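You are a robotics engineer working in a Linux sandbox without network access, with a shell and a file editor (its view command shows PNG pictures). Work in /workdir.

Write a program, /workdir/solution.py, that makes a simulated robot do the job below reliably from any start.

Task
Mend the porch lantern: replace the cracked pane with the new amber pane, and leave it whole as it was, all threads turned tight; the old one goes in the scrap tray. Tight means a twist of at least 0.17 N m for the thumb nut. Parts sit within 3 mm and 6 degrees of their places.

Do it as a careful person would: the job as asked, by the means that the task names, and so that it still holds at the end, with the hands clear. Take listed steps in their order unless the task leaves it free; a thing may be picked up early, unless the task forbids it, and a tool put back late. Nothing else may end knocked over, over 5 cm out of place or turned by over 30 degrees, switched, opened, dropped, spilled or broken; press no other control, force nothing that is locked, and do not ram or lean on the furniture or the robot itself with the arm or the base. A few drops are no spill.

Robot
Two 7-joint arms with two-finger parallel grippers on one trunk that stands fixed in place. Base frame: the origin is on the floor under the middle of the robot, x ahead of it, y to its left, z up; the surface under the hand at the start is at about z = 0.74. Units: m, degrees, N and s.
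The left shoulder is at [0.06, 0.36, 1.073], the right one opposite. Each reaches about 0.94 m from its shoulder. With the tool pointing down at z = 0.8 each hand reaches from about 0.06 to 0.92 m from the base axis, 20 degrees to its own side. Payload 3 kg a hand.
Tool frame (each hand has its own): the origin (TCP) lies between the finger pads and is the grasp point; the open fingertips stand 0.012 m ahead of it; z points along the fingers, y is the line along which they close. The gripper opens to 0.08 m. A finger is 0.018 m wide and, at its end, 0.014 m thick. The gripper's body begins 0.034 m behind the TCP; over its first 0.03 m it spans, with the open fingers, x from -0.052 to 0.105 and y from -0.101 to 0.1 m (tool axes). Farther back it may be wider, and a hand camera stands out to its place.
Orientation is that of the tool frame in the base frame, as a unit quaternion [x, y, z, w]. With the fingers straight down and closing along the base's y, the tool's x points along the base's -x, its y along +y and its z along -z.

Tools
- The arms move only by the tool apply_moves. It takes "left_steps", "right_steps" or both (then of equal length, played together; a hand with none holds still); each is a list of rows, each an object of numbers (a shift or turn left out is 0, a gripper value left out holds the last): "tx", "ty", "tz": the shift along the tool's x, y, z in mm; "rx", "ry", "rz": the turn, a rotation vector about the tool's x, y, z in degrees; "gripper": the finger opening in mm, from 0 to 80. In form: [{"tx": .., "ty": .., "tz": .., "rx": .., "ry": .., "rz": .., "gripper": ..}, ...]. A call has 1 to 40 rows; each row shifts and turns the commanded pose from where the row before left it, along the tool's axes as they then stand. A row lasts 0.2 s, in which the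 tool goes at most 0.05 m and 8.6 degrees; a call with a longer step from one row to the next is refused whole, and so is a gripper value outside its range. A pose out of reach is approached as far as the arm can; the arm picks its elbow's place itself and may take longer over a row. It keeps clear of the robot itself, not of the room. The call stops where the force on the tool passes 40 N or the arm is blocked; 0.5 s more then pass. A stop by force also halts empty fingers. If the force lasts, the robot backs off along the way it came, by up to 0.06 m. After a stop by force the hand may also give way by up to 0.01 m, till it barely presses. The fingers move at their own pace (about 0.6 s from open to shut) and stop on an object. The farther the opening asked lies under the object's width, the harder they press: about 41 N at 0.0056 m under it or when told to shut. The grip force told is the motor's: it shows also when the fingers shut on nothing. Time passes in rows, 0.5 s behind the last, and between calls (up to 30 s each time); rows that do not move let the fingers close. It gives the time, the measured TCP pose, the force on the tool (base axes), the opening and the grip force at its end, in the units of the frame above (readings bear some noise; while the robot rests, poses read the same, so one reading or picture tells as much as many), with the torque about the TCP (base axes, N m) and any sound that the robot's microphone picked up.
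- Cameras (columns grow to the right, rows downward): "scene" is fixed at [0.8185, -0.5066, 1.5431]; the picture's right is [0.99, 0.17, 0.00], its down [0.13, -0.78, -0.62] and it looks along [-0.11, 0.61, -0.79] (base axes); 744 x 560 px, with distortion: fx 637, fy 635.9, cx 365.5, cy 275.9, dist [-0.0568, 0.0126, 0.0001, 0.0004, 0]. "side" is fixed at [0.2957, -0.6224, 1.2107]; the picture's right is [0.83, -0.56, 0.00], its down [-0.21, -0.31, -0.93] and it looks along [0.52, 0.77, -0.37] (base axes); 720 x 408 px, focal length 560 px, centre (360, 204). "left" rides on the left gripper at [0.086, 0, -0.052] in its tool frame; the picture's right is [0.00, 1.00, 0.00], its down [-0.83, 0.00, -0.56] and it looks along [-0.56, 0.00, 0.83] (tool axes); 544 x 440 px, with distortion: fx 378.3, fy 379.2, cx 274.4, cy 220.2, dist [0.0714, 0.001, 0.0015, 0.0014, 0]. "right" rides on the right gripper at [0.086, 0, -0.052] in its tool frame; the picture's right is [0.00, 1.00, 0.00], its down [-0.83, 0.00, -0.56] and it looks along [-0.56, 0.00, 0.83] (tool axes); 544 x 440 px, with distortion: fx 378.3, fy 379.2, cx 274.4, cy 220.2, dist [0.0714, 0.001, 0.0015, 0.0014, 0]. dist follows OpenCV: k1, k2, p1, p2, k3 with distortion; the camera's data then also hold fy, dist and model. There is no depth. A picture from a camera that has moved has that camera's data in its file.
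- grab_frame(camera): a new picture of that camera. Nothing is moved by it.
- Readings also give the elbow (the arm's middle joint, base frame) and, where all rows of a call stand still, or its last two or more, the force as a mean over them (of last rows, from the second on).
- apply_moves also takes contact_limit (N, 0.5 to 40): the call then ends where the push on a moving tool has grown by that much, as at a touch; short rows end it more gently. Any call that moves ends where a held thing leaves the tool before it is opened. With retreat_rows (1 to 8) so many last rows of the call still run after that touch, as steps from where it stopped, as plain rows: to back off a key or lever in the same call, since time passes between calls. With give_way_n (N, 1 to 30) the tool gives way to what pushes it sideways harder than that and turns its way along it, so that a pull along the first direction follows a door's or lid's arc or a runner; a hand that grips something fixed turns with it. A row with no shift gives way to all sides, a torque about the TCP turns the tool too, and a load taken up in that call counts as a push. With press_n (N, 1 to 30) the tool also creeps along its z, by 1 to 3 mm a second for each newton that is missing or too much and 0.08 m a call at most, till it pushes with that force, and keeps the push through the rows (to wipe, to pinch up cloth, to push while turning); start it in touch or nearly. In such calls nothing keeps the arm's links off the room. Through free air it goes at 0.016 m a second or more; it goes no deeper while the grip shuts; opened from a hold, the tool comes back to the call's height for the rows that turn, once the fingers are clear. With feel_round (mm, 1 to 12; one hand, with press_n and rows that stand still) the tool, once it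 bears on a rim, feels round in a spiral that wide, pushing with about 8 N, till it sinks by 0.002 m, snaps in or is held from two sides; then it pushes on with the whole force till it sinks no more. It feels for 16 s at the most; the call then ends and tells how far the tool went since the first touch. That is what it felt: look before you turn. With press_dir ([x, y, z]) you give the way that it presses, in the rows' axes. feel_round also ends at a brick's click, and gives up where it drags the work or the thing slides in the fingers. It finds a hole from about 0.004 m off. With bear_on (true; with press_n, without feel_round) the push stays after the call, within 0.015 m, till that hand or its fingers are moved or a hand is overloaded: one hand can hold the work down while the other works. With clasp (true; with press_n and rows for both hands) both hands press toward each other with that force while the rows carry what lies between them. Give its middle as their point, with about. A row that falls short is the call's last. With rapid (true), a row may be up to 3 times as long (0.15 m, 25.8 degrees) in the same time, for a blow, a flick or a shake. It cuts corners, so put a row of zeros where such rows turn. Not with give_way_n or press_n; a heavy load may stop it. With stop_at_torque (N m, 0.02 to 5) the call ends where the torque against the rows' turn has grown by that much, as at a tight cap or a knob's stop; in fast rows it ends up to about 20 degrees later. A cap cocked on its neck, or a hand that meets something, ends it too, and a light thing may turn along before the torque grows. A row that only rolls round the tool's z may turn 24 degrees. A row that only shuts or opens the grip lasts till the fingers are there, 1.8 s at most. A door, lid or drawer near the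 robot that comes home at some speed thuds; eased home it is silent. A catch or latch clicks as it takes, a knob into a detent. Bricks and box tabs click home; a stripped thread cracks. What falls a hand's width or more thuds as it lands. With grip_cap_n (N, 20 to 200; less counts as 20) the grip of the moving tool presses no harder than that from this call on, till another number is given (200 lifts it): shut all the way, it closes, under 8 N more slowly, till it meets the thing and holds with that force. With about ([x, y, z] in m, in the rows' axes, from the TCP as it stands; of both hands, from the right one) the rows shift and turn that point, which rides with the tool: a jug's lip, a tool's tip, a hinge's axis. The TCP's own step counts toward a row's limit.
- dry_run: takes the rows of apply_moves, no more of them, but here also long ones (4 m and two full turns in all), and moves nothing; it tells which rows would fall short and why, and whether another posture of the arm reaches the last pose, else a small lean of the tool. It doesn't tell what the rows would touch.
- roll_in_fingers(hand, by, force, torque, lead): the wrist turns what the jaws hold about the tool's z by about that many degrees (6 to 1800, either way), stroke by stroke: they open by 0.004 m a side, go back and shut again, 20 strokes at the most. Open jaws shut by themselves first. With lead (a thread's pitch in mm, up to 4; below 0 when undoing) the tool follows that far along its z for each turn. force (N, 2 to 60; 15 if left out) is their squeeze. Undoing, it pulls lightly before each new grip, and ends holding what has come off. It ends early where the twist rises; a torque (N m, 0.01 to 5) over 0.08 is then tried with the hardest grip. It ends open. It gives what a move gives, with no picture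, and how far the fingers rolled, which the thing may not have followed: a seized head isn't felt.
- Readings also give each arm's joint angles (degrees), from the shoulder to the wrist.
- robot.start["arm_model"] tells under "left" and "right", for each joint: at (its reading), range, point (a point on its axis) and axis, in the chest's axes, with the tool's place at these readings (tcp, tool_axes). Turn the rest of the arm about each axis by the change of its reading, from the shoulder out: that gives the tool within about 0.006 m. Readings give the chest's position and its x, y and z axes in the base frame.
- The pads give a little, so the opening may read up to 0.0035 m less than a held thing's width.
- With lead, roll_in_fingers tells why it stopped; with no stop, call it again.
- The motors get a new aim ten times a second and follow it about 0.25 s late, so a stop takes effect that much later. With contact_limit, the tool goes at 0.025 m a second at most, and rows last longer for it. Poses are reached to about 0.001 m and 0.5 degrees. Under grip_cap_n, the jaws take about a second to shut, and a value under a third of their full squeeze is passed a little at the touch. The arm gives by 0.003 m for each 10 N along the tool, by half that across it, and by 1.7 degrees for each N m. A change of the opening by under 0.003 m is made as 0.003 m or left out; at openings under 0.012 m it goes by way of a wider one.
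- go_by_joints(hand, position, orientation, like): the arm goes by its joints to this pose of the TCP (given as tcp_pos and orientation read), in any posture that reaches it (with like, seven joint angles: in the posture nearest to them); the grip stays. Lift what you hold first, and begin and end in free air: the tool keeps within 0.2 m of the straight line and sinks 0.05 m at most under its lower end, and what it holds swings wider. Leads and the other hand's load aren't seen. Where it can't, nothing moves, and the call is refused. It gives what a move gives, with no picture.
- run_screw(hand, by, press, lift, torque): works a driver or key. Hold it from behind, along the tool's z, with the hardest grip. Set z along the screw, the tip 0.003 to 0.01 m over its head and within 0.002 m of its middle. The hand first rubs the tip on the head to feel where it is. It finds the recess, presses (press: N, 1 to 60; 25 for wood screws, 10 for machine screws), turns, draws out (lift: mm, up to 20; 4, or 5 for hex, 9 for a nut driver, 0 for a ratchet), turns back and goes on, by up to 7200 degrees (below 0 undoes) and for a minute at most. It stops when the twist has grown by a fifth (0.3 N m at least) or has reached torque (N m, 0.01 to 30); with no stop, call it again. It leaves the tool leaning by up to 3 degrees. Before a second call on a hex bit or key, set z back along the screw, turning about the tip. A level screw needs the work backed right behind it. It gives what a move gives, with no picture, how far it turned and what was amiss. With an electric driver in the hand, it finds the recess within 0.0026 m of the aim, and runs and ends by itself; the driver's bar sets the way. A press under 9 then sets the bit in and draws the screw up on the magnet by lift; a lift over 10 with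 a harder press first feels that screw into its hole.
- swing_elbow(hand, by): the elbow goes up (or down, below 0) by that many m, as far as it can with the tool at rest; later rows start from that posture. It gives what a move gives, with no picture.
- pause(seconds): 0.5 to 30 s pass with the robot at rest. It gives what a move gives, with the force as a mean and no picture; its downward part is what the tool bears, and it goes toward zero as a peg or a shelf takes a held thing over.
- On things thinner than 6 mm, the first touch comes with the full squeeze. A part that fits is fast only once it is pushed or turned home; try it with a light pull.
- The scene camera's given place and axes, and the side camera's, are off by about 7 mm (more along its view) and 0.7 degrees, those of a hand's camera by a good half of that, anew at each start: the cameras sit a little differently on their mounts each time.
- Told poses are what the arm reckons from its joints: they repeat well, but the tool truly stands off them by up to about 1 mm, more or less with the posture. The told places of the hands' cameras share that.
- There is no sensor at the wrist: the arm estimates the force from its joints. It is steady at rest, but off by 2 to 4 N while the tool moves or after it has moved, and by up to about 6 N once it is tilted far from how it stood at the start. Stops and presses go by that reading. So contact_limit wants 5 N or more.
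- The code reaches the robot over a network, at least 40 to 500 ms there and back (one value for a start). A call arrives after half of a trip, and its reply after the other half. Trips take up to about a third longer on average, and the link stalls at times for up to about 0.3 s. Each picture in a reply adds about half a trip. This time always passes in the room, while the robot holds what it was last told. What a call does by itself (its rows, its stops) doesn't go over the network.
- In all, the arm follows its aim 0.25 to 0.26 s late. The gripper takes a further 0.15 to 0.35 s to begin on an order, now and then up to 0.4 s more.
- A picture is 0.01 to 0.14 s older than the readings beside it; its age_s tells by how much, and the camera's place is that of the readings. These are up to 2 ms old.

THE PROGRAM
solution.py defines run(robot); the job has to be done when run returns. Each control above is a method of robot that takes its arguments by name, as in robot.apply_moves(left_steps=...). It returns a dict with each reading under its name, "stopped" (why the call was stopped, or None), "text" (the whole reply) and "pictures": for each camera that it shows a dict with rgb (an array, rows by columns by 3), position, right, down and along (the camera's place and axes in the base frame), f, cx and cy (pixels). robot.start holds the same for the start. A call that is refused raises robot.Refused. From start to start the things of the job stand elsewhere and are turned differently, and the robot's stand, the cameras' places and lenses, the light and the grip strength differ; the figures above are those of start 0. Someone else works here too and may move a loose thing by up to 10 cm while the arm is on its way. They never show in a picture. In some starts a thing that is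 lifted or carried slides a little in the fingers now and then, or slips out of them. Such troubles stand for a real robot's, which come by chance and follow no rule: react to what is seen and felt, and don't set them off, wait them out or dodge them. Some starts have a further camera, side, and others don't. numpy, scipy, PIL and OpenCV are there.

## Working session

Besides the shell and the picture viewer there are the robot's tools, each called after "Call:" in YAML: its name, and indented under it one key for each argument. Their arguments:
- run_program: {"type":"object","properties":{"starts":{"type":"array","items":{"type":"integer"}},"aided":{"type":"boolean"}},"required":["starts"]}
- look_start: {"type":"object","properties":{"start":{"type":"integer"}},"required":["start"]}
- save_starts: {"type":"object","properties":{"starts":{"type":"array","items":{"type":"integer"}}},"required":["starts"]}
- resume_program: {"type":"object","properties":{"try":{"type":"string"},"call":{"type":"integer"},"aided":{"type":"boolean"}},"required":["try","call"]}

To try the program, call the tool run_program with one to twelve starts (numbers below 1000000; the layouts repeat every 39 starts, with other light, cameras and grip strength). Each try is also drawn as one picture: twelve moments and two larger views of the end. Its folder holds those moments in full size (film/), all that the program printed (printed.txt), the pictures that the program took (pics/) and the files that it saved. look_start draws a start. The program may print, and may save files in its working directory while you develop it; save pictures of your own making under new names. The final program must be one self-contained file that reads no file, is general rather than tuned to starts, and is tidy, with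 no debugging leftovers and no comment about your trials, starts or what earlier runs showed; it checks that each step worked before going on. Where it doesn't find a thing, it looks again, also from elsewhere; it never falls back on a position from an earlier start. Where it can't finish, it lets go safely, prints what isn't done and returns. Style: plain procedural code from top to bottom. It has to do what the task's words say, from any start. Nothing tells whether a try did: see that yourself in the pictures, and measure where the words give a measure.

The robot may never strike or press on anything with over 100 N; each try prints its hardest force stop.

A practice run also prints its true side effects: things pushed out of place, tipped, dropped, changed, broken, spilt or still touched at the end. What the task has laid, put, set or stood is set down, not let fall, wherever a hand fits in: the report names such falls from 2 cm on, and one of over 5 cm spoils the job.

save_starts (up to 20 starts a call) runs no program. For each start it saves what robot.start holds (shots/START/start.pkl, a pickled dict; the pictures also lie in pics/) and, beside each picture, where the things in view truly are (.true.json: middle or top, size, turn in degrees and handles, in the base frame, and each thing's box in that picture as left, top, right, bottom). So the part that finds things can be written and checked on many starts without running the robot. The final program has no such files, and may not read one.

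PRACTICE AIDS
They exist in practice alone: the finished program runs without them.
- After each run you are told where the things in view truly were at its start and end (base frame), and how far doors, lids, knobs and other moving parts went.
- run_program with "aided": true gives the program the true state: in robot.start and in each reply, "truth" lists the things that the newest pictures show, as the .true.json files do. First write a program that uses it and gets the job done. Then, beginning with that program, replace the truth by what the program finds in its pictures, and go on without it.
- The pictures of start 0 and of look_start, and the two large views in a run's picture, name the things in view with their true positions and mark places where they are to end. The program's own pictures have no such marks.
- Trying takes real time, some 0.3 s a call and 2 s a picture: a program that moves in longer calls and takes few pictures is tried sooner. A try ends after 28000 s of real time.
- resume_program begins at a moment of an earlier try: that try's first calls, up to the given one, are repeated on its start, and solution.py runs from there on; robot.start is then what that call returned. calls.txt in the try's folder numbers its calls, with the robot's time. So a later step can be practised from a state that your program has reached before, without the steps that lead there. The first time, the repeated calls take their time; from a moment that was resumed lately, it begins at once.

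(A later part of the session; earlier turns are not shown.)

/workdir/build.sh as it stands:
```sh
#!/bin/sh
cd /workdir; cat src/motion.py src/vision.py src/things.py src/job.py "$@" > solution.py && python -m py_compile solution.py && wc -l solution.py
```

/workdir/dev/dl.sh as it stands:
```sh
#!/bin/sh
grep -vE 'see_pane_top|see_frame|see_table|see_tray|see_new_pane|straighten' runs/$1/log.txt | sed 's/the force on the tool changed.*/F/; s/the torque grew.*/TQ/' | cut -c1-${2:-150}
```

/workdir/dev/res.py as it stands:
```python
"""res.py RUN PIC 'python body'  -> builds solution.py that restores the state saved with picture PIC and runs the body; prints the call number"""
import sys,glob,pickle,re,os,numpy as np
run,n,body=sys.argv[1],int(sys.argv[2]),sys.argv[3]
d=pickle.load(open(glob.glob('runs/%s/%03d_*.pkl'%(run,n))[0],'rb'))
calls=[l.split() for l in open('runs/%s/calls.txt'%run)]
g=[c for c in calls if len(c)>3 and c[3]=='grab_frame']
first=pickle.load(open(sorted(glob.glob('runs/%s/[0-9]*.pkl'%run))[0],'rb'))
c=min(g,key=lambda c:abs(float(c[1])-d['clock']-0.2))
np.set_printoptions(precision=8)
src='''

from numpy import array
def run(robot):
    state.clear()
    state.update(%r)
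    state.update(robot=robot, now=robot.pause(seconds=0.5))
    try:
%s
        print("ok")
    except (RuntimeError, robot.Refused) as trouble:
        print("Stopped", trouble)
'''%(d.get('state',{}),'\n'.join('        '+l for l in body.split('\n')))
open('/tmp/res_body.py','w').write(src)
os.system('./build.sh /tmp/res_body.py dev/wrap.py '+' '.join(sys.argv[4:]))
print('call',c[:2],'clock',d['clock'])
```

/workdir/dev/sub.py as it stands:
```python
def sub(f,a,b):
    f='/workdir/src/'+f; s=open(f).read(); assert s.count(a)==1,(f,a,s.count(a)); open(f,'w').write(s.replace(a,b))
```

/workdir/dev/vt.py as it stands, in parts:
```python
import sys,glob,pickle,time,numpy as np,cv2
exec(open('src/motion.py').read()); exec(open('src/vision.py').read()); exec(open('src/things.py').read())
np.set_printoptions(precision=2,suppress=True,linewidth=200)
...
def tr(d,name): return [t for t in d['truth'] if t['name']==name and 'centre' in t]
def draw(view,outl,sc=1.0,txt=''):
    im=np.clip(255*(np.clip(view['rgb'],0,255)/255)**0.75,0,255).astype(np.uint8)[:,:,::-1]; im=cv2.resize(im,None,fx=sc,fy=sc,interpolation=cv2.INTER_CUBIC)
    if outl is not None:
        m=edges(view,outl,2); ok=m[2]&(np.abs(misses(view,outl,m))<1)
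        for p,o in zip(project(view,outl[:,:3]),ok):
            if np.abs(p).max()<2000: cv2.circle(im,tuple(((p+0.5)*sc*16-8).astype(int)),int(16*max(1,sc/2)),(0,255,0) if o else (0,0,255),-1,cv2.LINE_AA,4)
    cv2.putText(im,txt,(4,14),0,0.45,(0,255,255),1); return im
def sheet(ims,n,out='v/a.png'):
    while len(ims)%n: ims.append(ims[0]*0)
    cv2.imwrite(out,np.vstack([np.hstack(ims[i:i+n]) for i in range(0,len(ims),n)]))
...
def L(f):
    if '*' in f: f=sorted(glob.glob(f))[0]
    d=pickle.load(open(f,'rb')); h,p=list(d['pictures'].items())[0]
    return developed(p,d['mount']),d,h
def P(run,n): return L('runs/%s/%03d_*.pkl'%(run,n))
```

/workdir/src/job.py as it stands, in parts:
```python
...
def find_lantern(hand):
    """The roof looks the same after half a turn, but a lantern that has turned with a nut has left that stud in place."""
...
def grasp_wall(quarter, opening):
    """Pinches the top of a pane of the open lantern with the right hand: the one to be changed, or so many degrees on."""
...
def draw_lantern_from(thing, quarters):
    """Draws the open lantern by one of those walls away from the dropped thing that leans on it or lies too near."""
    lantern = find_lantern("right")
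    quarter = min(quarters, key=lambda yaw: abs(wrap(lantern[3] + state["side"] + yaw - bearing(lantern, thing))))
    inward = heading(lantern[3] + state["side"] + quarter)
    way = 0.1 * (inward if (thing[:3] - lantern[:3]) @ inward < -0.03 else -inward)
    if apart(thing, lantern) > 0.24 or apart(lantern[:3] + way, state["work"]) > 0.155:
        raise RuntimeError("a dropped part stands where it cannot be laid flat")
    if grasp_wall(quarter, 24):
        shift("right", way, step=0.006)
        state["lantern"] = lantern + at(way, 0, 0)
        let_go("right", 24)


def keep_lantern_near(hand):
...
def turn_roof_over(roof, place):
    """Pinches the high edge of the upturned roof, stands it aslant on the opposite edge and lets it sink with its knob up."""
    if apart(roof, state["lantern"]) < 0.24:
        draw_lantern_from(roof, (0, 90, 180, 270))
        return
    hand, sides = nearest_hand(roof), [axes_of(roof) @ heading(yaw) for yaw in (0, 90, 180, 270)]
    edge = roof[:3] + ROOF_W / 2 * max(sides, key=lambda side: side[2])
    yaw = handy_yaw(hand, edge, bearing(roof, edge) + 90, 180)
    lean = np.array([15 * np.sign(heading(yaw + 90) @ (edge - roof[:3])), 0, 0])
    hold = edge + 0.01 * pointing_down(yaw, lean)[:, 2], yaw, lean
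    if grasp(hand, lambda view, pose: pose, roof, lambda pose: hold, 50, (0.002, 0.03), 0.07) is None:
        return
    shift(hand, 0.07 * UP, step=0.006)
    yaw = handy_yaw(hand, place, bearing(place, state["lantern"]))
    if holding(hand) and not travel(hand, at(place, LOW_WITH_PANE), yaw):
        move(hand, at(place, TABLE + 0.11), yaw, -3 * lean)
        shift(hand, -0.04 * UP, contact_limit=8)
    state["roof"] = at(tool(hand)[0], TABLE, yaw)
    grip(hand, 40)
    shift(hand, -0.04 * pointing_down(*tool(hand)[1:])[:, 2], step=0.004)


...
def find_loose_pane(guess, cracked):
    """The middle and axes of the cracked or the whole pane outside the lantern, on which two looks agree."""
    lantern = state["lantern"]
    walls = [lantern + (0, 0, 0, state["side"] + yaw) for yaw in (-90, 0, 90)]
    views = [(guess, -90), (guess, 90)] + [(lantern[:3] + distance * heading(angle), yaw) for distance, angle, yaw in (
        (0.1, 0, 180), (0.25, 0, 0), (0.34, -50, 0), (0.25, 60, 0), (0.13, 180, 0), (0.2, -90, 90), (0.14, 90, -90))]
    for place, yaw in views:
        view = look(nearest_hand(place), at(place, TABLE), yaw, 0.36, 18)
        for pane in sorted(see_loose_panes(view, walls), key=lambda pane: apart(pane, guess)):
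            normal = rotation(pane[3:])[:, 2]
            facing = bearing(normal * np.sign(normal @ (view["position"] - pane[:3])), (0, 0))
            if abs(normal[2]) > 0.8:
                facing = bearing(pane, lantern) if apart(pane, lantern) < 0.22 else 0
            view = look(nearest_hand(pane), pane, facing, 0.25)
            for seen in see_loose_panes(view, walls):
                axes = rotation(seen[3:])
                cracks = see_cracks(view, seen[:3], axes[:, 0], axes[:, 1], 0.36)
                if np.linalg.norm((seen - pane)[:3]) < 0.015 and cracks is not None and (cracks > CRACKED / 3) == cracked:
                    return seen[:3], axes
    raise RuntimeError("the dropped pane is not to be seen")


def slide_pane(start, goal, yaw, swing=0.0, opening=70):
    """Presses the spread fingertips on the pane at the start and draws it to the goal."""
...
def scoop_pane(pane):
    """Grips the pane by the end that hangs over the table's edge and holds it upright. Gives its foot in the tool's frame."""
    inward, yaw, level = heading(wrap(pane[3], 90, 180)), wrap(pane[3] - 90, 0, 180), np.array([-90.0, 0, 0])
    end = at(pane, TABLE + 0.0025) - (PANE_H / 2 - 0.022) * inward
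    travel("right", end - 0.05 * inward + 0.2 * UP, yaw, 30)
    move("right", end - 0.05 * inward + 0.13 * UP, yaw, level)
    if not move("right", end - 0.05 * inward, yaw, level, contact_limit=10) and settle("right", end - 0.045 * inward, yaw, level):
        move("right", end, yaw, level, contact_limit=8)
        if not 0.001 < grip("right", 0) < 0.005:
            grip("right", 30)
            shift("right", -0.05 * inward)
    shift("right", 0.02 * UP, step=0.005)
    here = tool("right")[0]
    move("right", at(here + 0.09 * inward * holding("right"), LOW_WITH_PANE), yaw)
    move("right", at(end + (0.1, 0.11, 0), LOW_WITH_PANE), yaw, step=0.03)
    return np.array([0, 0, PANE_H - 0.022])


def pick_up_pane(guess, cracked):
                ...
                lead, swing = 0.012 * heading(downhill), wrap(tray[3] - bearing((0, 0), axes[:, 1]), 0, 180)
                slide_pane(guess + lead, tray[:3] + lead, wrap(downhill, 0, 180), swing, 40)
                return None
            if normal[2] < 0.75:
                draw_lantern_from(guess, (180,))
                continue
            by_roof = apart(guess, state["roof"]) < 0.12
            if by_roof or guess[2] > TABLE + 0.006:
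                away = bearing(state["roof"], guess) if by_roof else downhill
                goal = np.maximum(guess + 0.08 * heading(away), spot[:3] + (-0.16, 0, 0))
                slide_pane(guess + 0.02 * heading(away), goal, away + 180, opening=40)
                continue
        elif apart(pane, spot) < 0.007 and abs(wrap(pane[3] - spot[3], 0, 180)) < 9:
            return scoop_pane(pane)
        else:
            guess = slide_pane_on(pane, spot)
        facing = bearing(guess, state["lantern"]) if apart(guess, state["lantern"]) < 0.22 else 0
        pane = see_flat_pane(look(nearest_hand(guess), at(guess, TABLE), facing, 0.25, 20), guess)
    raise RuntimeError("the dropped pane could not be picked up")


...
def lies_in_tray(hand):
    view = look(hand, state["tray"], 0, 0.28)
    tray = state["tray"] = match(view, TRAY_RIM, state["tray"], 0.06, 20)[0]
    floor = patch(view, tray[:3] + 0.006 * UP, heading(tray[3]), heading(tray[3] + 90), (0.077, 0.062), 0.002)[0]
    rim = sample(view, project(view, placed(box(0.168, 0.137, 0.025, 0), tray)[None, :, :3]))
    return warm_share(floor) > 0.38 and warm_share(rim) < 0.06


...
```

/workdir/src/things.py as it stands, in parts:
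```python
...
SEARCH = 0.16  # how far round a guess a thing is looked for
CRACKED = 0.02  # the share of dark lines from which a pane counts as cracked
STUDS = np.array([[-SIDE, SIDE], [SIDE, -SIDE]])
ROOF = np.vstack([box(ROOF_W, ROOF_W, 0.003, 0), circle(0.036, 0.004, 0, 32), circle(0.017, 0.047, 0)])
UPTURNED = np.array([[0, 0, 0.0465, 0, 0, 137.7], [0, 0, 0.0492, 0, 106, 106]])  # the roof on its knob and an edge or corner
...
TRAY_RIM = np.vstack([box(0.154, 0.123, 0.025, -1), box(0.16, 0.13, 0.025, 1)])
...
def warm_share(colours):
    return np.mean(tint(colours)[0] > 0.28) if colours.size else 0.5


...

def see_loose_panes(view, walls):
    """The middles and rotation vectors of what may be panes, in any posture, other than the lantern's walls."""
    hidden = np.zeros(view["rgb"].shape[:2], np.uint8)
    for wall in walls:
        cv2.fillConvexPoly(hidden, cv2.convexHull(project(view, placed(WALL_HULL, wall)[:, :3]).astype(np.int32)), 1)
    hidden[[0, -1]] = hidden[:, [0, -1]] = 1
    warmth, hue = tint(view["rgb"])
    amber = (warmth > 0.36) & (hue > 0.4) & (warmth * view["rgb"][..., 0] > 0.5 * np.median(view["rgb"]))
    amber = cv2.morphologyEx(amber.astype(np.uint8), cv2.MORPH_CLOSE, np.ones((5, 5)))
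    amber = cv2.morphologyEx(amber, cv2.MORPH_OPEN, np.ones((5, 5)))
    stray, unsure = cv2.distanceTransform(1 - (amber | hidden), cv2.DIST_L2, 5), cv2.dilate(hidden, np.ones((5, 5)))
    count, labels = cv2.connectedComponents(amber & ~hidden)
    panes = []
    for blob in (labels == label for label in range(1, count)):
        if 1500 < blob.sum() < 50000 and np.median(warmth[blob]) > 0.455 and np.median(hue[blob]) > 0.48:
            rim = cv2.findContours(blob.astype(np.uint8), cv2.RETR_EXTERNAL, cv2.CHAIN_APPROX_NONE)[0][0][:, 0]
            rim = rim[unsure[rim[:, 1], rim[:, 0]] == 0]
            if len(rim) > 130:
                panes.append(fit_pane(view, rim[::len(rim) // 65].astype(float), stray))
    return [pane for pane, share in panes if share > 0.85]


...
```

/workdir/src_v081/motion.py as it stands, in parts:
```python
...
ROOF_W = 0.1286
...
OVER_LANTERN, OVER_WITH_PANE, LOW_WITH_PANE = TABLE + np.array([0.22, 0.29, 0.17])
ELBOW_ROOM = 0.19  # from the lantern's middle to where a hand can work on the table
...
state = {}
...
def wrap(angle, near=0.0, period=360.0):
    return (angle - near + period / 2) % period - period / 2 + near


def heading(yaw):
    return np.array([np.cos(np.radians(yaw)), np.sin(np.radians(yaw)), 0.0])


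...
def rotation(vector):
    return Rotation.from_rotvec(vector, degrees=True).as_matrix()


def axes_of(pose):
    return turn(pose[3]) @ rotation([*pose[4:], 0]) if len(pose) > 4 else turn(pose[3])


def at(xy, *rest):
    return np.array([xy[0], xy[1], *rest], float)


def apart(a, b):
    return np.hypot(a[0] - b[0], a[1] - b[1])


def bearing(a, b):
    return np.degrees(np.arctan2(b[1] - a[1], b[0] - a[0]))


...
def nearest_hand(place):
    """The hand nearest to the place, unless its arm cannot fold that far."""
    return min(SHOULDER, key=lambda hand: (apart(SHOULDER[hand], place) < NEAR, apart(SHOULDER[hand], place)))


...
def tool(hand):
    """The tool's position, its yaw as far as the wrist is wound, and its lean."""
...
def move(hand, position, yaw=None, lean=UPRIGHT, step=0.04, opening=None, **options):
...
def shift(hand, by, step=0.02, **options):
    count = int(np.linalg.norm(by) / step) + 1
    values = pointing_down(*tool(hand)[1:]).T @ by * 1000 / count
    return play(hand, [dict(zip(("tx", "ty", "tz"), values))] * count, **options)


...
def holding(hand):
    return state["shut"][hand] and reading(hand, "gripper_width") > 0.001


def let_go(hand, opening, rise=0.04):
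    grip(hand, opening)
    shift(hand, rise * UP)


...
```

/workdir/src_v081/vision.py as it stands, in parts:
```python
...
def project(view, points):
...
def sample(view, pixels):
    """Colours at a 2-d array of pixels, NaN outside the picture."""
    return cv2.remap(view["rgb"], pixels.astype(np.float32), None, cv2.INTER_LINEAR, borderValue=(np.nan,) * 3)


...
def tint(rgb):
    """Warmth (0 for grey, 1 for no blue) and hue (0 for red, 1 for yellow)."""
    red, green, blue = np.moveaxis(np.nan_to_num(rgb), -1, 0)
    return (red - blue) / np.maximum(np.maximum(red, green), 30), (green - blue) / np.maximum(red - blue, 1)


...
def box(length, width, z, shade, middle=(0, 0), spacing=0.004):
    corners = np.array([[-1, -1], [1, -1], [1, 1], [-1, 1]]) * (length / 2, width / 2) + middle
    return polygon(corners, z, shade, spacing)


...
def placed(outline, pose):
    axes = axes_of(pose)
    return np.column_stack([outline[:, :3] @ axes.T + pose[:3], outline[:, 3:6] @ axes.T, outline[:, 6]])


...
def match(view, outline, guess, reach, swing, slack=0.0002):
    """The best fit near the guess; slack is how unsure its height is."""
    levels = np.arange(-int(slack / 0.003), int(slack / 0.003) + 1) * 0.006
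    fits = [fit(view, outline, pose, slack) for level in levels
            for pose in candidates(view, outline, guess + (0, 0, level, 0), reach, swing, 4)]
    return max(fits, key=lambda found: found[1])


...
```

```bash
cd /workdir && cp -r src src_v087 && cat > /tmp/e.py <<'E'
exec(open('dev/sub.py').read())
sub('job.py','''    here = tool("right")[0]
    move("right", at(here + 0.09 * inward * holding("right"), LOW_WITH_PANE), yaw)
    move("right", at(end + (0.1, 0.11, 0), LOW_WITH_PANE), yaw, step=0.03)
''','''    inside = at(end + (0.11, 0.18, 0), LOW_WITH_PANE)
    move("right", inside if holding("right") else at(tool("right")[0], LOW_WITH_PANE), yaw)
    move("right", inside, yaw)
''')
sub('job.py','''    lantern = find_lantern("right")
    quarter = min(quarters, key=lambda yaw: abs(wrap(lantern[3] + state["side"] + yaw - bearing(lantern, thing))))
    inward = heading(lantern[3] + state["side"] + quarter)
    way = 0.1 * (inward if (thing[:3] - lantern[:3]) @ inward < -0.03 else -inward)
    if apart(thing, lantern) > 0.24 or apart(lantern[:3] + way, state["work"]) > 0.155:
        raise RuntimeError("a dropped part stands where it cannot be laid flat")
    if grasp_wall(quarter, 24):
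        shift("right", way, step=0.006)
        state["lantern"] = lantern + at(way, 0, 0)
        let_go("right", 24)
''','''    lantern = find_lantern("right")
    for quarter in sorted(quarters, key=lambda yaw: abs(wrap(lantern[3] + state["side"] + yaw - bearing(lantern, thing)))):
        inward = heading(lantern[3] + state["side"] + quarter)
        way = 0.1 * (inward if (thing[:3] - lantern[:3]) @ inward < -0.03 else -inward)
        if apart(thing, lantern) < 0.24 and apart(lantern[:3] + way, state["work"]) < 0.155:
            if grasp_wall(quarter, 24):
                shift("right", way, step=0.006)
                state["lantern"] = lantern + at(way, 0, 0)
                let_go("right", 24)
            return
    raise RuntimeError("a dropped part stands where it cannot be laid flat")
''')
sub('job.py','''    if apart(roof, state["lantern"]) < 0.24:
        draw_lantern_from(roof, (0, 90, 180, 270))
        return
    hand, sides = nearest_hand(roof), [axes_of(roof) @ heading(yaw) for yaw in (0, 90, 180, 270)]
    edge = roof[:3] + ROOF_W / 2 * max(sides, key=lambda side: side[2])
''','''    hand, sides = nearest_hand(roof), [axes_of(roof) @ heading(yaw) for yaw in (0, 90, 180, 270)]
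    edge = roof[:3] + ROOF_W / 2 * max(sides, key=lambda side: side[2])
    if apart(edge, state["lantern"]) < ELBOW_ROOM:
        draw_lantern_from(edge, (0, 90, 180, 270))
        return
''')
E
python3 /tmp/e.py; export OMP_NUM_THREADS=1; python3 - <<'E'
exec(open('dev/vt.py').read())
for run,n in (('087_start159',84),('087_start159',85),('087_start160',105),('087_start160',106)):
    v,d,h=P(run,n); w,hu=tint(v['rgb']); print(run,n,np.histogram(w,np.arange(0.3,0.8,0.04))[0])
import random
rows=[]
for f in glob.glob('runs/0[678]*/*lies_in_tray.pkl'):
    v,d,h=L(f)
    T=tr(d,'cracked pane') if d.get('truth') else []
    if not T or 'state' not in d: continue
    if apart(T[0]['centre'],d['state']['tray'])>0.05: continue
    tray=match(v,TRAY_RIM,d['state']['tray'],0.06,20)[0]
    s=[np.mean(tint(sample(v,project(v,placed(box(0.16+e,0.13+e,0.025,0),tray)[None,:,:3])))[0]>0.28) for e in (0.008,0.003,0,-0.003)]
    rows.append((T[0]['centre'][2],s))
fl=np.array([s for z,s in rows if z<0.748]); print(len(fl),fl.max(0),np.percentile(fl,90,axis=0))
for z,s in rows:
    if z>=0.748: print(z,np.round(s,2))
E
```

```text
087_start159 84 [1050 1768 4833 4996 1168  694  653  607  525  658 3731 9330]
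087_start159 85 [ 555 1418 3729 7008 2974  534  287  244  261  244  284 6507]
087_start160 105 [ 875 1444 3250 5217 2646 1507 1144  995  972 1415 2826 8947]
087_start160 106 [1104 1439 3724 6397 5345 1522  440  320  295  315  285 3279]
65 [0.   0.02 0.   0.  ] [0.   0.01 0.   0.  ]
0.758 [0.14 0.15 0.13 0.15]
0.758 [0.14 0.14 0.15 0.15]
0.759 [0.14 0.14 0.14 0.15]
0.757 [0.   0.05 0.07 0.1 ]
0.757 [0.16 0.14 0.15 0.15]
0.758 [0.14 0.14 0.15 0.15]
0.758 [0.14 0.15 0.15 0.15]
```

```bash
cd /workdir && cat > /tmp/e.py <<'E'
exec(open('dev/sub.py').read())
sub('job.py','''    rim = sample(view, project(view, placed(box(0.168, 0.137, 0.025, 0), tray)[None, :, :3]))
    return warm_share(floor) > 0.38 and warm_share(rim) < 0.06
''','''    rim = sample(view, project(view, placed(box(0.157, 0.127, 0.025, 0), tray)[None, :, :3]))
    return warm_share(floor) > 0.38 and warm_share(rim) < 0.05
''')
sub('things.py','''def see_loose_panes(view, walls):
    """The middles and rotation vectors of what may be panes, in any posture, other than the lantern's walls."""
''','''def see_loose_panes(view, walls, least):
    """The middles and rotation vectors of what may be panes of at least that warmth, other than the lantern's walls."""
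''')
sub('things.py','amber = (warmth > 0.36) & (hue > 0.4)','amber = (warmth > least) & (hue > 0.4)')
sub('things.py','''CRACKED = 0.02  # the share of dark lines from which a pane counts as cracked
''','''CRACKED = 0.02  # the share of dark lines from which a pane counts as cracked
WARMTHS = 0.36, 0.56  # these part a pane from the table, and from wood
''')
sub('job.py','''        for pane in sorted(see_loose_panes(view, walls), key=lambda pane: apart(pane, guess)):
''','''        panes = [(pane, least) for least in WARMTHS for pane in see_loose_panes(view, walls, least)]
        for pane, least in sorted(panes, key=lambda pair: apart(pair[0], guess) + pair[1] / 10):
''')
sub('job.py','''            for seen in see_loose_panes(view, walls):
''','''            for seen in see_loose_panes(view, walls, least):
''')
sub('job.py','''                away = bearing(state["roof"], guess) if by_roof else downhill
''','''                away = bearing(state["roof"], guess) if by_roof else downhill
                if apart(guess, state["home"]) < 0.35 and guess[1] > state["home"][1] + 0.13 and away > 0:
                    away = 170  # sideways off the stand, since other things stand behind it
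''')
E
python3 /tmp/e.py; grep -n "see_loose_panes" src/*.py dev/wrap.py | cut -c1-120; export OMP_NUM_THREADS=1; python3 - <<'E'
exec(open('dev/vt.py').read())
for run,n in (('087_start159',84),('087_start159',85),('087_start160',105),('087_start160',106)):
    v,d,h=P(run,n); s=d['state']; walls=[s['lantern']+(0,0,0,s['side']+y) for y in (-90,0,90)]
    for least in WARMTHS: print(run,n,least,[(p[:3]*1000,rotation(p[3:])[:,2]) for p in see_loose_panes(v,walls,least)])
E
python3 dev/res.py 087_start160 103 'foot=pick_up_pane(array([0.7061,0.1608,0.9027]),False)
print(foot,holding("right"))'
```

```text
src/job.py:655:        panes = [(pane, least) for least in WARMTHS for pane in see_loose_panes(view, walls, least)]
src/job.py:662:            for seen in see_loose_panes(view, walls, least):
src/things.py:202:def see_loose_panes(view, walls, least):
dev/wrap.py:44:for _n in 'see_askew_roof see_upturned_roof pane_is_seated see_flat_pane see_loose_panes see_table_edge s
087_start159 84 0.36 []
087_start159 84 0.56 [(array([685.88, 232.07, 763.06]), array([ 0.23, -0.24, -0.94]))]
087_start159 85 0.36 []
087_start159 85 0.56 [(array([686.42, 229.46, 759.87]), array([ 0.17, -0.26, -0.95]))]
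087_start160 105 0.36 []
087_start160 105 0.56 [(array([681.46, 232.64, 766.4 ]), array([ 0.22, -0.28, -0.93]))]
087_start160 106 0.36 []
087_start160 106 0.56 [(array([681.95, 228.57, 759.86]), array([ 0.09, -0.29, -0.95]))]
1717 solution.py
call ['507', '1039.3'] clock 1039.1
```

```bash
cd /workdir && python3 - <<'E'
exec(open('dev/sub.py').read())
sub('job.py','if apart(guess, state["home"]) < 0.35 and guess[1] > state["home"][1] + 0.13 and away > 0:','if guess[1] > state["home"][1] + 0.13 and away > 0:')
E
python3 dev/res.py 087_start160 103 'foot=pick_up_pane(array([0.7061,0.1608,0.9027]),False)
print(foot,holding("right"))'
```

```text
1717 solution.py
call ['507', '1039.3'] clock 1039.1
```

Call:
resume_program:
  try: "087_start160"
  call: 507
  aided: true

```text
start 160: the program ran to its end; ended at 1174 s after 54 calls; force stops 1, the hardest at 40 N; side effects: lantern frame was pushed out of place; picture: runs/088_start160/film.png
truly, at the start (base frame, m): amber pane middle [0.705, 0.166, 0.807], turned 18.0 degrees; amber pane middle [0.728, -0.001, 0.817], turned 0.0 degrees; amber pane middle [0.728, 0.091, 0.817], turned -180.0 degrees; lantern roof middle [0.728, 0.045, 0.905], turned -90.0 degrees; thumb nut middle [0.682, 0.091, 0.889], turned -90.0 degrees; thumb nut middle [0.774, -0.001, 0.889], turned -90.0 degrees; cracked pane middle [0.682, 0.045, 0.817], turned -90.0 degrees; scrap tray top [0.758, -0.19, 0.744], turned -90.0 degrees; pane stand middle [0.704, 0.169, 0.755], turned 18.0 degrees; pine blank middle [0.748, 0.333, 0.749], turned 0.0 degrees; aluminum fence middle [0.748, 0.417, 0.766], turned 0.0 degrees; stop peg middle [0.708, 0.468, 0.767], turned -90.0 degrees; peg holder middle [0.748,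 0.44, 0.75], turned -90.0 degrees; star knob middle [0.62, 0.545, 0.752], turned 90.0 degrees; lantern frame middle [0.728, 0.045, 0.815], turned -90.0 degrees; stop peg middle [0.788, 0.468, 0.767], turned -90.0 degrees
truly, at the end (base frame, m): amber pane middle [0.633, 0.24, 0.741], turned 18.0 degrees; amber pane middle [0.491, 0.072, 0.817], turned -177.0 degrees; amber pane middle [0.447, 0.024, 0.817], turned -87.0 degrees; amber pane middle [0.496, -0.02, 0.817], turned 3.0 degrees; lantern roof middle [0.41, -0.154, 0.767], turned 95.0 degrees; thumb nut middle [0.599, 0.064, 0.747], turned 68.0 degrees; thumb nut middle [0.48, 0.257, 0.747], turned 140.0 degrees; cracked pane middle [0.774, -0.192, 0.745], turned 90.0 degrees; scrap tray top [0.758, -0.19, 0.744], turned -90.0 degrees; lantern frame middle [0.494, 0.026, 0.815], turned 93.0 degrees; pane stand middle [0.704, 0.169, 0.755], turned 18.0 degrees; pine blank middle [0.748, 0.333, 0.749], turned 0.0 degrees; aluminum fence middle [0.748, 0.417, 0.766], turned 0.0 degrees; stop peg middle [0.708, 0.468, 0.767], turned -90.0 degrees
Stopped the dropped pane is not to be seen
clock 1173.2 pics 15 cpu 28
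```

```bash
cd /workdir && sh dev/dl.sh 088_start160 130 | grep -v 'see_loose_panes #.* ()$' | tail -40
```

```text
> pick_up_pane t1041 [0.7061 0.1608 0.9027] False
 > find_loose_pane t1051 [0.7061 0.1608 0.9027] False
  see_loose_panes #2 ([0.6811 0.2332 0.7670 -27.7 165.6 -28.8])
  see_loose_panes #3 ([0.6813 0.2305 0.7594 -17.8 -2.7 17.4])
  see_cracks #3 0
 find_loose_pane #3 ([0.6813 0.2305 0.7594],[0.9536 -0.2864 -0.0929 0.3011 0.9070 0.2943 -0.0000 -0.3087 0.9512])
 > slide_pane t1067 [0.6616 0.2340 0.7594] [0.6025 0.2444 0.7594] 350
  ! t1078 l [0.6621 0.2341 0.7811] y-10 w0.0394 F
 > find_loose_pane t1082 [0.6813 0.2305 0.7594] False
  see_loose_panes #7 ([0.7734 -0.1889 0.7487 -126.0 -127.0 -8.9])
  see_loose_panes #8 ([0.7751 -0.1906 0.7415 -127.3 -127.5 -0.2943])
  see_cracks #8 0.1116
  see_loose_panes #9 ([0.7745 -0.1913 0.7422 -127.2 128.0 -1.7619])
  see_loose_panes #10 ([0.7743 -0.1916 0.7416 -127.0 127.1 -0.5173])
  see_cracks #10 0.1089
  see_loose_panes #13 ([0.7190 -0.2187 0.8128 -103.6 -10.6 -44.9])
```

```bash
cd /workdir && python3 - <<'E'
exec(open('dev/vt.py').read())
A=[]
for n in (4,5):
    v,d,h=P('088_start160',n)
    warmth, hue = tint(v["rgb"])
    im=draw(v,None,1.0,' %d'%n)
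    for least,col in ((0.36,(255,0,0)),(0.56,(0,0,255))):
        amber = (warmth > least) & (hue > 0.4) & (warmth * v["rgb"][..., 0] > 0.5 * np.median(v["rgb"]))
        c=cv2.findContours(amber.astype(np.uint8),cv2.RETR_EXTERNAL,cv2.CHAIN_APPROX_NONE)[0]; cv2.drawContours(im,c,-1,col,1)
    A.append(im)
sheet(A,2)
E
```

```text
(no output)
```

View /workdir/v/a.png

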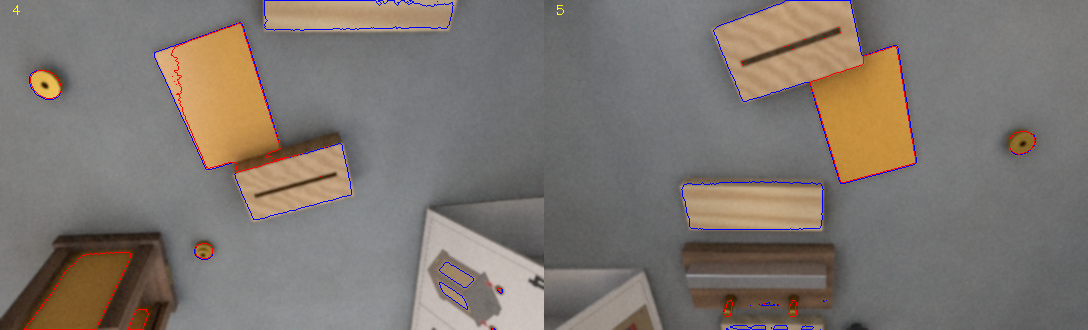

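```bash
cd /workdir && python3 - <<'E'
exec(open('dev/sub.py').read())
sub('job.py','''                slide_pane(guess + 0.02 * heading(away), goal, away + 180, opening=40)
                continue
''','''                slide_pane(guess + 0.02 * heading(away), goal, away + 180, opening=40)
                if by_roof:
                    continue
                guess = goal
''')
sub('job.py','goal = np.maximum(guess + 0.08 * heading(away), spot[:3] + (-0.16, 0, 0))','goal = np.maximum(guess + (0.08 if by_roof else 0.11) * heading(away), spot[:3] + (-0.16, 0, 0))')
E
python3 dev/res.py 087_start160 103 'foot=pick_up_pane(array([0.7061,0.1608,0.9027]),False)
print(foot,holding("right"))
look("left",array([0.7,0.17,0.74]),0,0.36)'
```

```text
1720 solution.py
call ['507', '1039.3'] clock 1039.1
```

Call:
resume_program:
  try: "087_start160"
  call: 507
  aided: true

```text
start 160: the program ran to its end; ended at 1267 s after 89 calls; force stops 0; side effects: lantern frame was pushed out of place; lantern pane0 is still touched; picture: runs/089_start160/film.png
truly, at the start (base frame, m): amber pane middle [0.705, 0.166, 0.807], turned 18.0 degrees; amber pane middle [0.728, -0.001, 0.817], turned 0.0 degrees; amber pane middle [0.728, 0.091, 0.817], turned -180.0 degrees; lantern roof middle [0.728, 0.045, 0.905], turned -90.0 degrees; thumb nut middle [0.682, 0.091, 0.889], turned -90.0 degrees; thumb nut middle [0.774, -0.001, 0.889], turned -90.0 degrees; cracked pane middle [0.682, 0.045, 0.817], turned -90.0 degrees; scrap tray top [0.758, -0.19, 0.744], turned -90.0 degrees; pane stand middle [0.704, 0.169, 0.755], turned 18.0 degrees; pine blank middle [0.748, 0.333, 0.749], turned 0.0 degrees; aluminum fence middle [0.748, 0.417, 0.766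], turned 0.0 degrees; stop peg middle [0.708, 0.468, 0.767], turned -90.0 degrees; peg holder middle [0.748, 0.44, 0.75], turned -90.0 degrees; star knob middle [0.62, 0.545, 0.752], turned 90.0 degrees; lantern frame middle [0.728, 0.045, 0.815], turned -90.0 degrees; stop peg middle [0.788, 0.468, 0.767], turned -90.0 degrees
truly, at the end (base frame, m): amber pane middle [0.482, -0.599, 1.082], turned 0.0 degrees; amber pane middle [0.491, 0.072, 0.817], turned -177.0 degrees; amber pane middle [0.447, 0.024, 0.817], turned -87.0 degrees; amber pane middle [0.496, -0.02, 0.817], turned 3.0 degrees; lantern roof middle [0.41, -0.154, 0.767], turned 95.0 degrees; thumb nut middle [0.596, 0.063, 0.747], turned 64.0 degrees; thumb nut middle [0.48, 0.257, 0.747], turned 140.0 degrees; cracked pane middle [0.774, -0.192, 0.745], turned 90.0 degrees; scrap tray top [0.758, -0.19, 0.744], turned -90.0 degrees; lantern frame middle [0.494, 0.026, 0.815], turned 93.0 degrees; pane stand middle [0.762, 0.088, 0.755], turned 75.0 degrees; pine blank middle [0.748, 0.333, 0.749], turned 0.0 degrees; aluminum fence middle [0.748, 0.417, 0.766], turned 0.0 degrees; stop peg middle [0.708, 0.468, 0.767], turned -90.0 degrees; peg holder middle [0.748, 0.44, 0.75], turned -90.0 degrees
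[0.    0.    0.097] True
ok
clock 1266.4 pics 11 cpu 5
```

```bash
cd /workdir && sh dev/dl.sh 089_start160 130 | grep -v 'see_loose_panes #.* ()$' | tail -30
```

```text
> pick_up_pane t1041 [0.7061 0.1608 0.9027] False
 > find_loose_pane t1051 [0.7061 0.1608 0.9027] False
  see_loose_panes #2 ([0.6822 0.2306 0.7614 159.2 25.1 5.2])
  see_loose_panes #3 ([0.6813 0.2302 0.7596 -26.4 173.0 -27.7])
  see_cracks #3 0
 find_loose_pane #3 ([0.6813 0.2302 0.7596],[-0.9545 -0.2831 0.0938 -0.2983 0.9068 -0.2980 -0.0007 -0.3124 -0.9499])
 > slide_pane t1066 [0.6616 0.2337 0.7596] [0.5730 0.2493 0.7596] 350
  ! t1077 l [0.6622 0.2335 0.7812] y-10 w0.0394 F
 see_flat_pane #4 [0.6328 0.2404 0.7400 -72.1] q0.94 T:pane d[-0.2, 0.4] z0.741 y18 t90
 > slide_pane t1084 [0.6328 0.2404 0.7400] [0.6396 0.1827] 56.73 0 70
  ! t1096 l [0.6328 0.2397 0.7551] y57 w0.0696 F
 see_flat_pane #5 [0.6411 0.1842 0.7401 -71.9] q1.00 T:pane d[0.1, 0.2] z0.741 y18 t90
 > slide_pane t1107 [0.6411 0.1842 0.8780] [0.6561 0.0454] 226.7 -40 70
  ! t1119 l [0.6404 0.1845 0.7552] y-133 w0.0696 F
 see_flat_pane #6 [0.6583 0.0452 0.7401 68.6] q0.90 T:pane d[0.3, 0.2] z0.741 y-21 t90
 > slide_pane t1129 [0.6583 0.0452 0.8780] [0.6299 -0.0648] 186.5 -40 70
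  ! t1155 r [0.6580 0.0452 0.7548] y187 w0.0696 F
 see_flat_pane #7 [0.6303 -0.0648 0.7401 29.3] q1.00 T:pane d[-1.7, 0.2] z0.741 y-61 t90
 > slide_pane t1163 [0.6303 -0.0648 0.8780] [0.5938 -0.1038] 146.6 -18.61 70
  ! t1174 r [0.6307 -0.0646 0.7549] y147 w0.0696 F
 see_flat_pane #8 [0.5941 -0.1033 0.7401 11.1] q1.00 T:pane d[-1.9, -0.3] z0.741 y-79 t90
 > slide_pane t1180 [0.5941 -0.1033 0.7401] [0.5780 -0.2621] 128.2 68.93 70
  ! t1191 r [0.5942 -0.1035 0.7548] y128 w0.0696 F
 see_flat_pane #9 [0.5783 -0.2597 0.7401 79.7] q1.00 T:pane d[-1.7, 0.3] z0.741 y-10 t90
 > slide_pane t1207 [0.5783 -0.2597 0.7401] [0.4780 -0.3371] 106.8 0.2857 70
  ! t1222 r [0.5789 -0.2597 0.7548] y106 w0.0696 F
 see_flat_pane #10 [0.4799 -0.3369 0.7402 80.5] q1.00 T:pane d[-1.1, 0.1] z0.741 y-9 t90
 > scoop_pane t1232 [0.4799 -0.3369 0.7402 80.5]
 scoop_pane #10 [0.0000 0.0000 0.0970]
pick_up_pane #10 [0.0000 0.0000 0.0970]
```

```bash
cd /workdir && ls runs/087_start157/*.pkl | sed -n '97,100p'; python3 dev/res.py 087_start157 99 'put_roof_on()'
```

```text
runs/087_start157/097_grasp_knob.pkl
runs/087_start157/098_find_roof.pkl
runs/087_start157/099_find_roof.pkl
runs/087_start157/100_find_lantern.pkl
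1719 solution.py
call ['527', '1098.8'] clock 1098.5
```

Call:
resume_program:
  try: "087_start157"
  call: 527
  aided: true

```text
start 157: the program ran to its end; ended at 1314 s after 94 calls; force stops 0; side effects: lantern frame was pushed out of place; picture: runs/090_start157/film.png
truly, at the start (base frame, m): amber pane middle [0.634, 0.169, 0.807], turned -22.0 degrees; amber pane middle [0.678, -0.001, 0.817], turned 0.0 degrees; amber pane middle [0.678, 0.091, 0.817], turned -180.0 degrees; lantern roof middle [0.678, 0.045, 0.905], turned -90.0 degrees; thumb nut middle [0.632, 0.091, 0.889], turned -90.0 degrees; thumb nut middle [0.724, -0.001, 0.889], turned -90.0 degrees; cracked pane middle [0.632, 0.045, 0.817], turned -90.0 degrees; scrap tray top [0.708, -0.19, 0.744], turned -90.0 degrees; pane stand middle [0.635, 0.171, 0.755], turned -22.0 degrees; pine blank middle [0.698, 0.333, 0.749], turned 0.0 degrees; scrap tray middle [0.708, -0.19, 0.752], turned -90.0 degrees; lantern frame middle [0.678, 0.045, 0.815], turned -90.0 degrees; aluminum fence middle [0.698, 0.417, 0.766], turned 0.0 degrees; stop peg middle [0.658, 0.468, 0.767], turned -90.0 degrees; peg holder middle [0.698, 0.44, 0.75], turned -90.0 degrees
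truly, at the end (base frame, m): amber pane middle [0.445, 0.135, 0.817], turned -79.0 degrees; amber pane middle [0.39, 0.172, 0.817], turned -169.0 degrees; amber pane middle [0.408, 0.081, 0.817], turned 11.0 degrees; lantern roof middle [0.399, 0.127, 0.905], turned 101.0 degrees; thumb nut middle [0.433, 0.266, 0.747], turned -158.0 degrees; thumb nut middle [0.374, 0.221, 0.747], turned -158.0 degrees; cracked pane middle [0.724, -0.2, 0.745], turned 95.0 degrees; scrap tray top [0.707, -0.2, 0.744], turned -85.0 degrees; lantern frame middle [0.4, 0.126, 0.815], turned 101.0 degrees; pane stand middle [0.635, 0.171, 0.755], turned -22.0 degrees; star knob middle [0.57, 0.545, 0.752], turned 90.0 degrees; pine blank middle [0.698, 0.333, 0.749], turned 0.0 degrees; stop peg middle [0.658, 0.468, 0.767], turned -90.0 degrees
ok
clock 1313.5 pics 22 cpu 48
```

```bash
cd /workdir && sh dev/dl.sh 090_start157 120 | grep -v None | tail -26; ls runs/087_start165/*.pkl | tail -3; python3 dev/res.py 087_start165 66 'park_roof(array([0.3632,-0.159]))'
```

```text
  grasp ok t1129 [0.4102 0.0737 0.8596] w0.0023
 see_upturned_roof #5 [0.3866 -0.1123 0.7873 -61.7 0.2819 137.4] T:roof d[-11.4, 15.7] z0.766 y-62 t138
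 free_place #6 [0.4367 -0.2721]
 > park_roof t1150 [0.4367 -0.2721]
  see_upturned_roof #7 [0.3863 -0.1129 0.7876 -61.9 0.0574 137.4] T:roof d[-11.7, 15.1] z0.766 y-62 t138
  see_upturned_roof #8 [0.3866 -0.1125 0.7872 -61.8 0.2350 137.4] T:roof d[-11.4, 15.5] z0.766 y-62 t138
  > turn_roof_over t1161 [0.3866 -0.1125 0.7872 -61.8 0.2350 137.4] [0.4367 -0.2721]
   grasp ok t1183 [0.4073 -0.1509 0.8248] w0.0135
   ! t1203 r [0.4367 -0.2717 0.8232] y96 w0.0039 F
  see_roof #10 [0.4747 -0.2678 0.7400 96.4] q0.85 T:roof d[-2.3, -0.8] z0.767 y-174 t0
  see_roof #11 [0.4750 -0.2672 0.7401 96.3] q0.92 T:roof d[-2.0, -0.2] z0.767 y-174 t0
  see_roof #12 [0.4753 -0.2671 0.7402 96.2] q0.90 T:roof d[-1.7, -0.1] z0.767 y-174 t0
  grasp ok t1238 [0.4752 -0.2673 0.7781] w0.033
   ! t1254 r [0.4373 -0.2725 0.7784] y96 w0.033 F
  set_down #12 True
  see_roof #13 [0.4357 -0.2731 0.7400 90.8] q0.87 T:roof d[-2.3, -1.1] z0.767 y-179 t0
  see_roof #14 [0.4360 -0.2729 0.7401 90.8] q0.80 T:roof d[-2.0, -0.9] z0.767 y-179 t0
 see_roof #15 [0.4357 -0.2730 0.7400 90.8] q0.86 T:roof d[-2.3, -1.0] z0.767 y-179 t0
 see_roof #16 [0.4362 -0.2728 0.7400 90.8] q0.79 T:roof d[-1.8, -0.8] z0.767 y-179 t0
 see_roof #18 [0.4363 -0.2729 0.7405 90.7] q0.89 T:roof d[-1.7, -0.9] z0.767 y-179 t0
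 grasp ok t1289 [0.4366 -0.2724 0.7784] w0.033
 see_held_roof #19 [0.3981 0.1258 0.9228 12.0] T:roof d[0.1, -0.2] z0.949 y102 t0
 ! t1299 r [0.3984 0.1264 0.9166] y16 w0.033 F
 see_roof #20 [0.3979 0.1261 0.8780 11.0] q0.93 T:roof d[-1.1, -0.9] z0.905 y101 t0
 see_stud #21 [0.4526 0.0894 0.8910]
 see_stud #22 [0.3443 0.1611 0.8910]
runs/087_start165/066_turn_roof_over.pkl
runs/087_start165/067_find_roof.pkl
runs/087_start165/068_find_lantern.pkl
1719 solution.py
call ['324', '715.7'] clock 715.6
```

```bash
cd /workdir && python3 dev/res.py 087_start165 67 'park_roof(array([0.3632,-0.159]))'
```

```text
1718 solution.py
call ['334', '732.0'] clock 731.8
```

Call:
resume_program:
  try: "087_start165"
  call: 334
  aided: true

```text
start 165: the program ran to its end; ended at 858 s after 56 calls; force stops 0; side effects: lantern frame was pushed out of place; picture: runs/091_start165/film.png
truly, at the start (base frame, m): amber pane middle [0.727, 0.18, 0.807], turned 26.0 degrees; amber pane middle [0.678, -0.001, 0.817], turned 0.0 degrees; amber pane middle [0.678, 0.091, 0.817], turned -180.0 degrees; lantern roof middle [0.678, 0.045, 0.905], turned -90.0 degrees; thumb nut middle [0.632, 0.091, 0.889], turned -90.0 degrees; thumb nut middle [0.724, -0.001, 0.889], turned -90.0 degrees; cracked pane middle [0.632, 0.045, 0.817], turned -90.0 degrees; scrap tray top [0.708, -0.19, 0.744], turned -90.0 degrees; scrap tray middle [0.708, -0.19, 0.752], turned -90.0 degrees; lantern frame middle [0.678, 0.045, 0.815], turned -90.0 degrees; lantern leaflet middle [0.93, -0.07, 0.873], turned -92.0 degrees; aluminum fence middle [0.698, 0.417, 0.766], turned 0.0 degrees; pine blank middle [0.698, 0.333, 0.749], turned 0.0 degrees; stop peg middle [0.658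, 0.468, 0.767], turned -90.0 degrees; pane stand middle [0.725, 0.182, 0.755], turned 26.0 degrees; peg holder middle [0.698, 0.44, 0.75], turned -90.0 degrees
truly, at the end (base frame, m): amber pane middle [0.727, 0.18, 0.807], turned 26.0 degrees; amber pane middle [0.345, 0.175, 0.817], turned 180.0 degrees; amber pane middle [0.298, 0.129, 0.817], turned -90.0 degrees; amber pane middle [0.344, 0.082, 0.817], turned 0.0 degrees; lantern roof middle [0.364, -0.159, 0.767], turned 177.0 degrees; thumb nut middle [0.432, 0.267, 0.747], turned 158.0 degrees; thumb nut middle [0.377, 0.223, 0.747], turned 173.0 degrees; cracked pane middle [0.391, 0.128, 0.817], turned 90.0 degrees; scrap tray top [0.708, -0.19, 0.744], turned -90.0 degrees; lantern frame middle [0.344, 0.128, 0.815], turned 90.0 degrees; star knob middle [0.57, 0.545, 0.752], turned 90.0 degrees; stop peg middle [0.658, 0.468, 0.767], turned -90.0 degrees
ok
clock 857.8 pics 10 cpu 21
```

```bash
cd /workdir && sh dev/dl.sh 091_start165 120 | grep -v None | tail -24
```

```text
> park_roof t733 [0.3632 -0.1590]
 see_upturned_roof #1 [0.4833 -0.0090 0.7943 -72.5 -0.3973 137.9] T:roof d[-11.7, 14.0] z0.766 y-72 t138
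 > draw_lantern_from t734 [0.4833 -0.0090 0.7400 -72.5] (0,90,180,270)
  grasp ok t754 [0.3979 0.1282 0.8594] w0.0025
 see_upturned_roof #4 [0.4860 -0.0053 0.7884 -71.9 0.5043 137.4] T:roof d[-9.0, 17.7] z0.766 y-72 t138
 > turn_roof_over t768 [0.4860 -0.0053 0.7884 -71.9 0.5043 137.4] [0.3632 -0.1590]
  grasp ok t788 [0.5002 -0.0479 0.8252] w0.0137
  ! t805 r [0.3636 -0.1584 0.8269] y94 w0.0039 F
 see_roof #6 [0.4056 -0.1538 0.7400 95.7] q0.92 T:roof d[-1.4, 0.2] z0.767 y-174 t0
 see_roof #7 [0.4056 -0.1539 0.7401 95.7] q0.79 T:roof d[-1.4, 0.1] z0.767 y-174 t0
 see_roof #8 [0.4058 -0.1539 0.7403 95.7] q0.90 T:roof d[-1.2, 0.1] z0.767 y-174 t0
 grasp ok t833 [0.4057 -0.1540 0.7780] w0.0328
  ! t847 r [0.3640 -0.1587 0.7783] y94 w0.0328 F
 set_down #8 True
 see_roof #9 [0.3628 -0.1584 0.7401 86.6] q0.81 T:roof d[-1.2, 0.6] z0.767 y177 t0
 see_roof #10 [0.3629 -0.1585 0.7401 86.6] q0.79 T:roof d[-1.1, 0.5] z0.767 y177 t0
```

```bash
cd /workdir && cp -r src src_v091 && ./build.sh dev/wrap.py dev/inject2.py
```

```text
1722 solution.py
```

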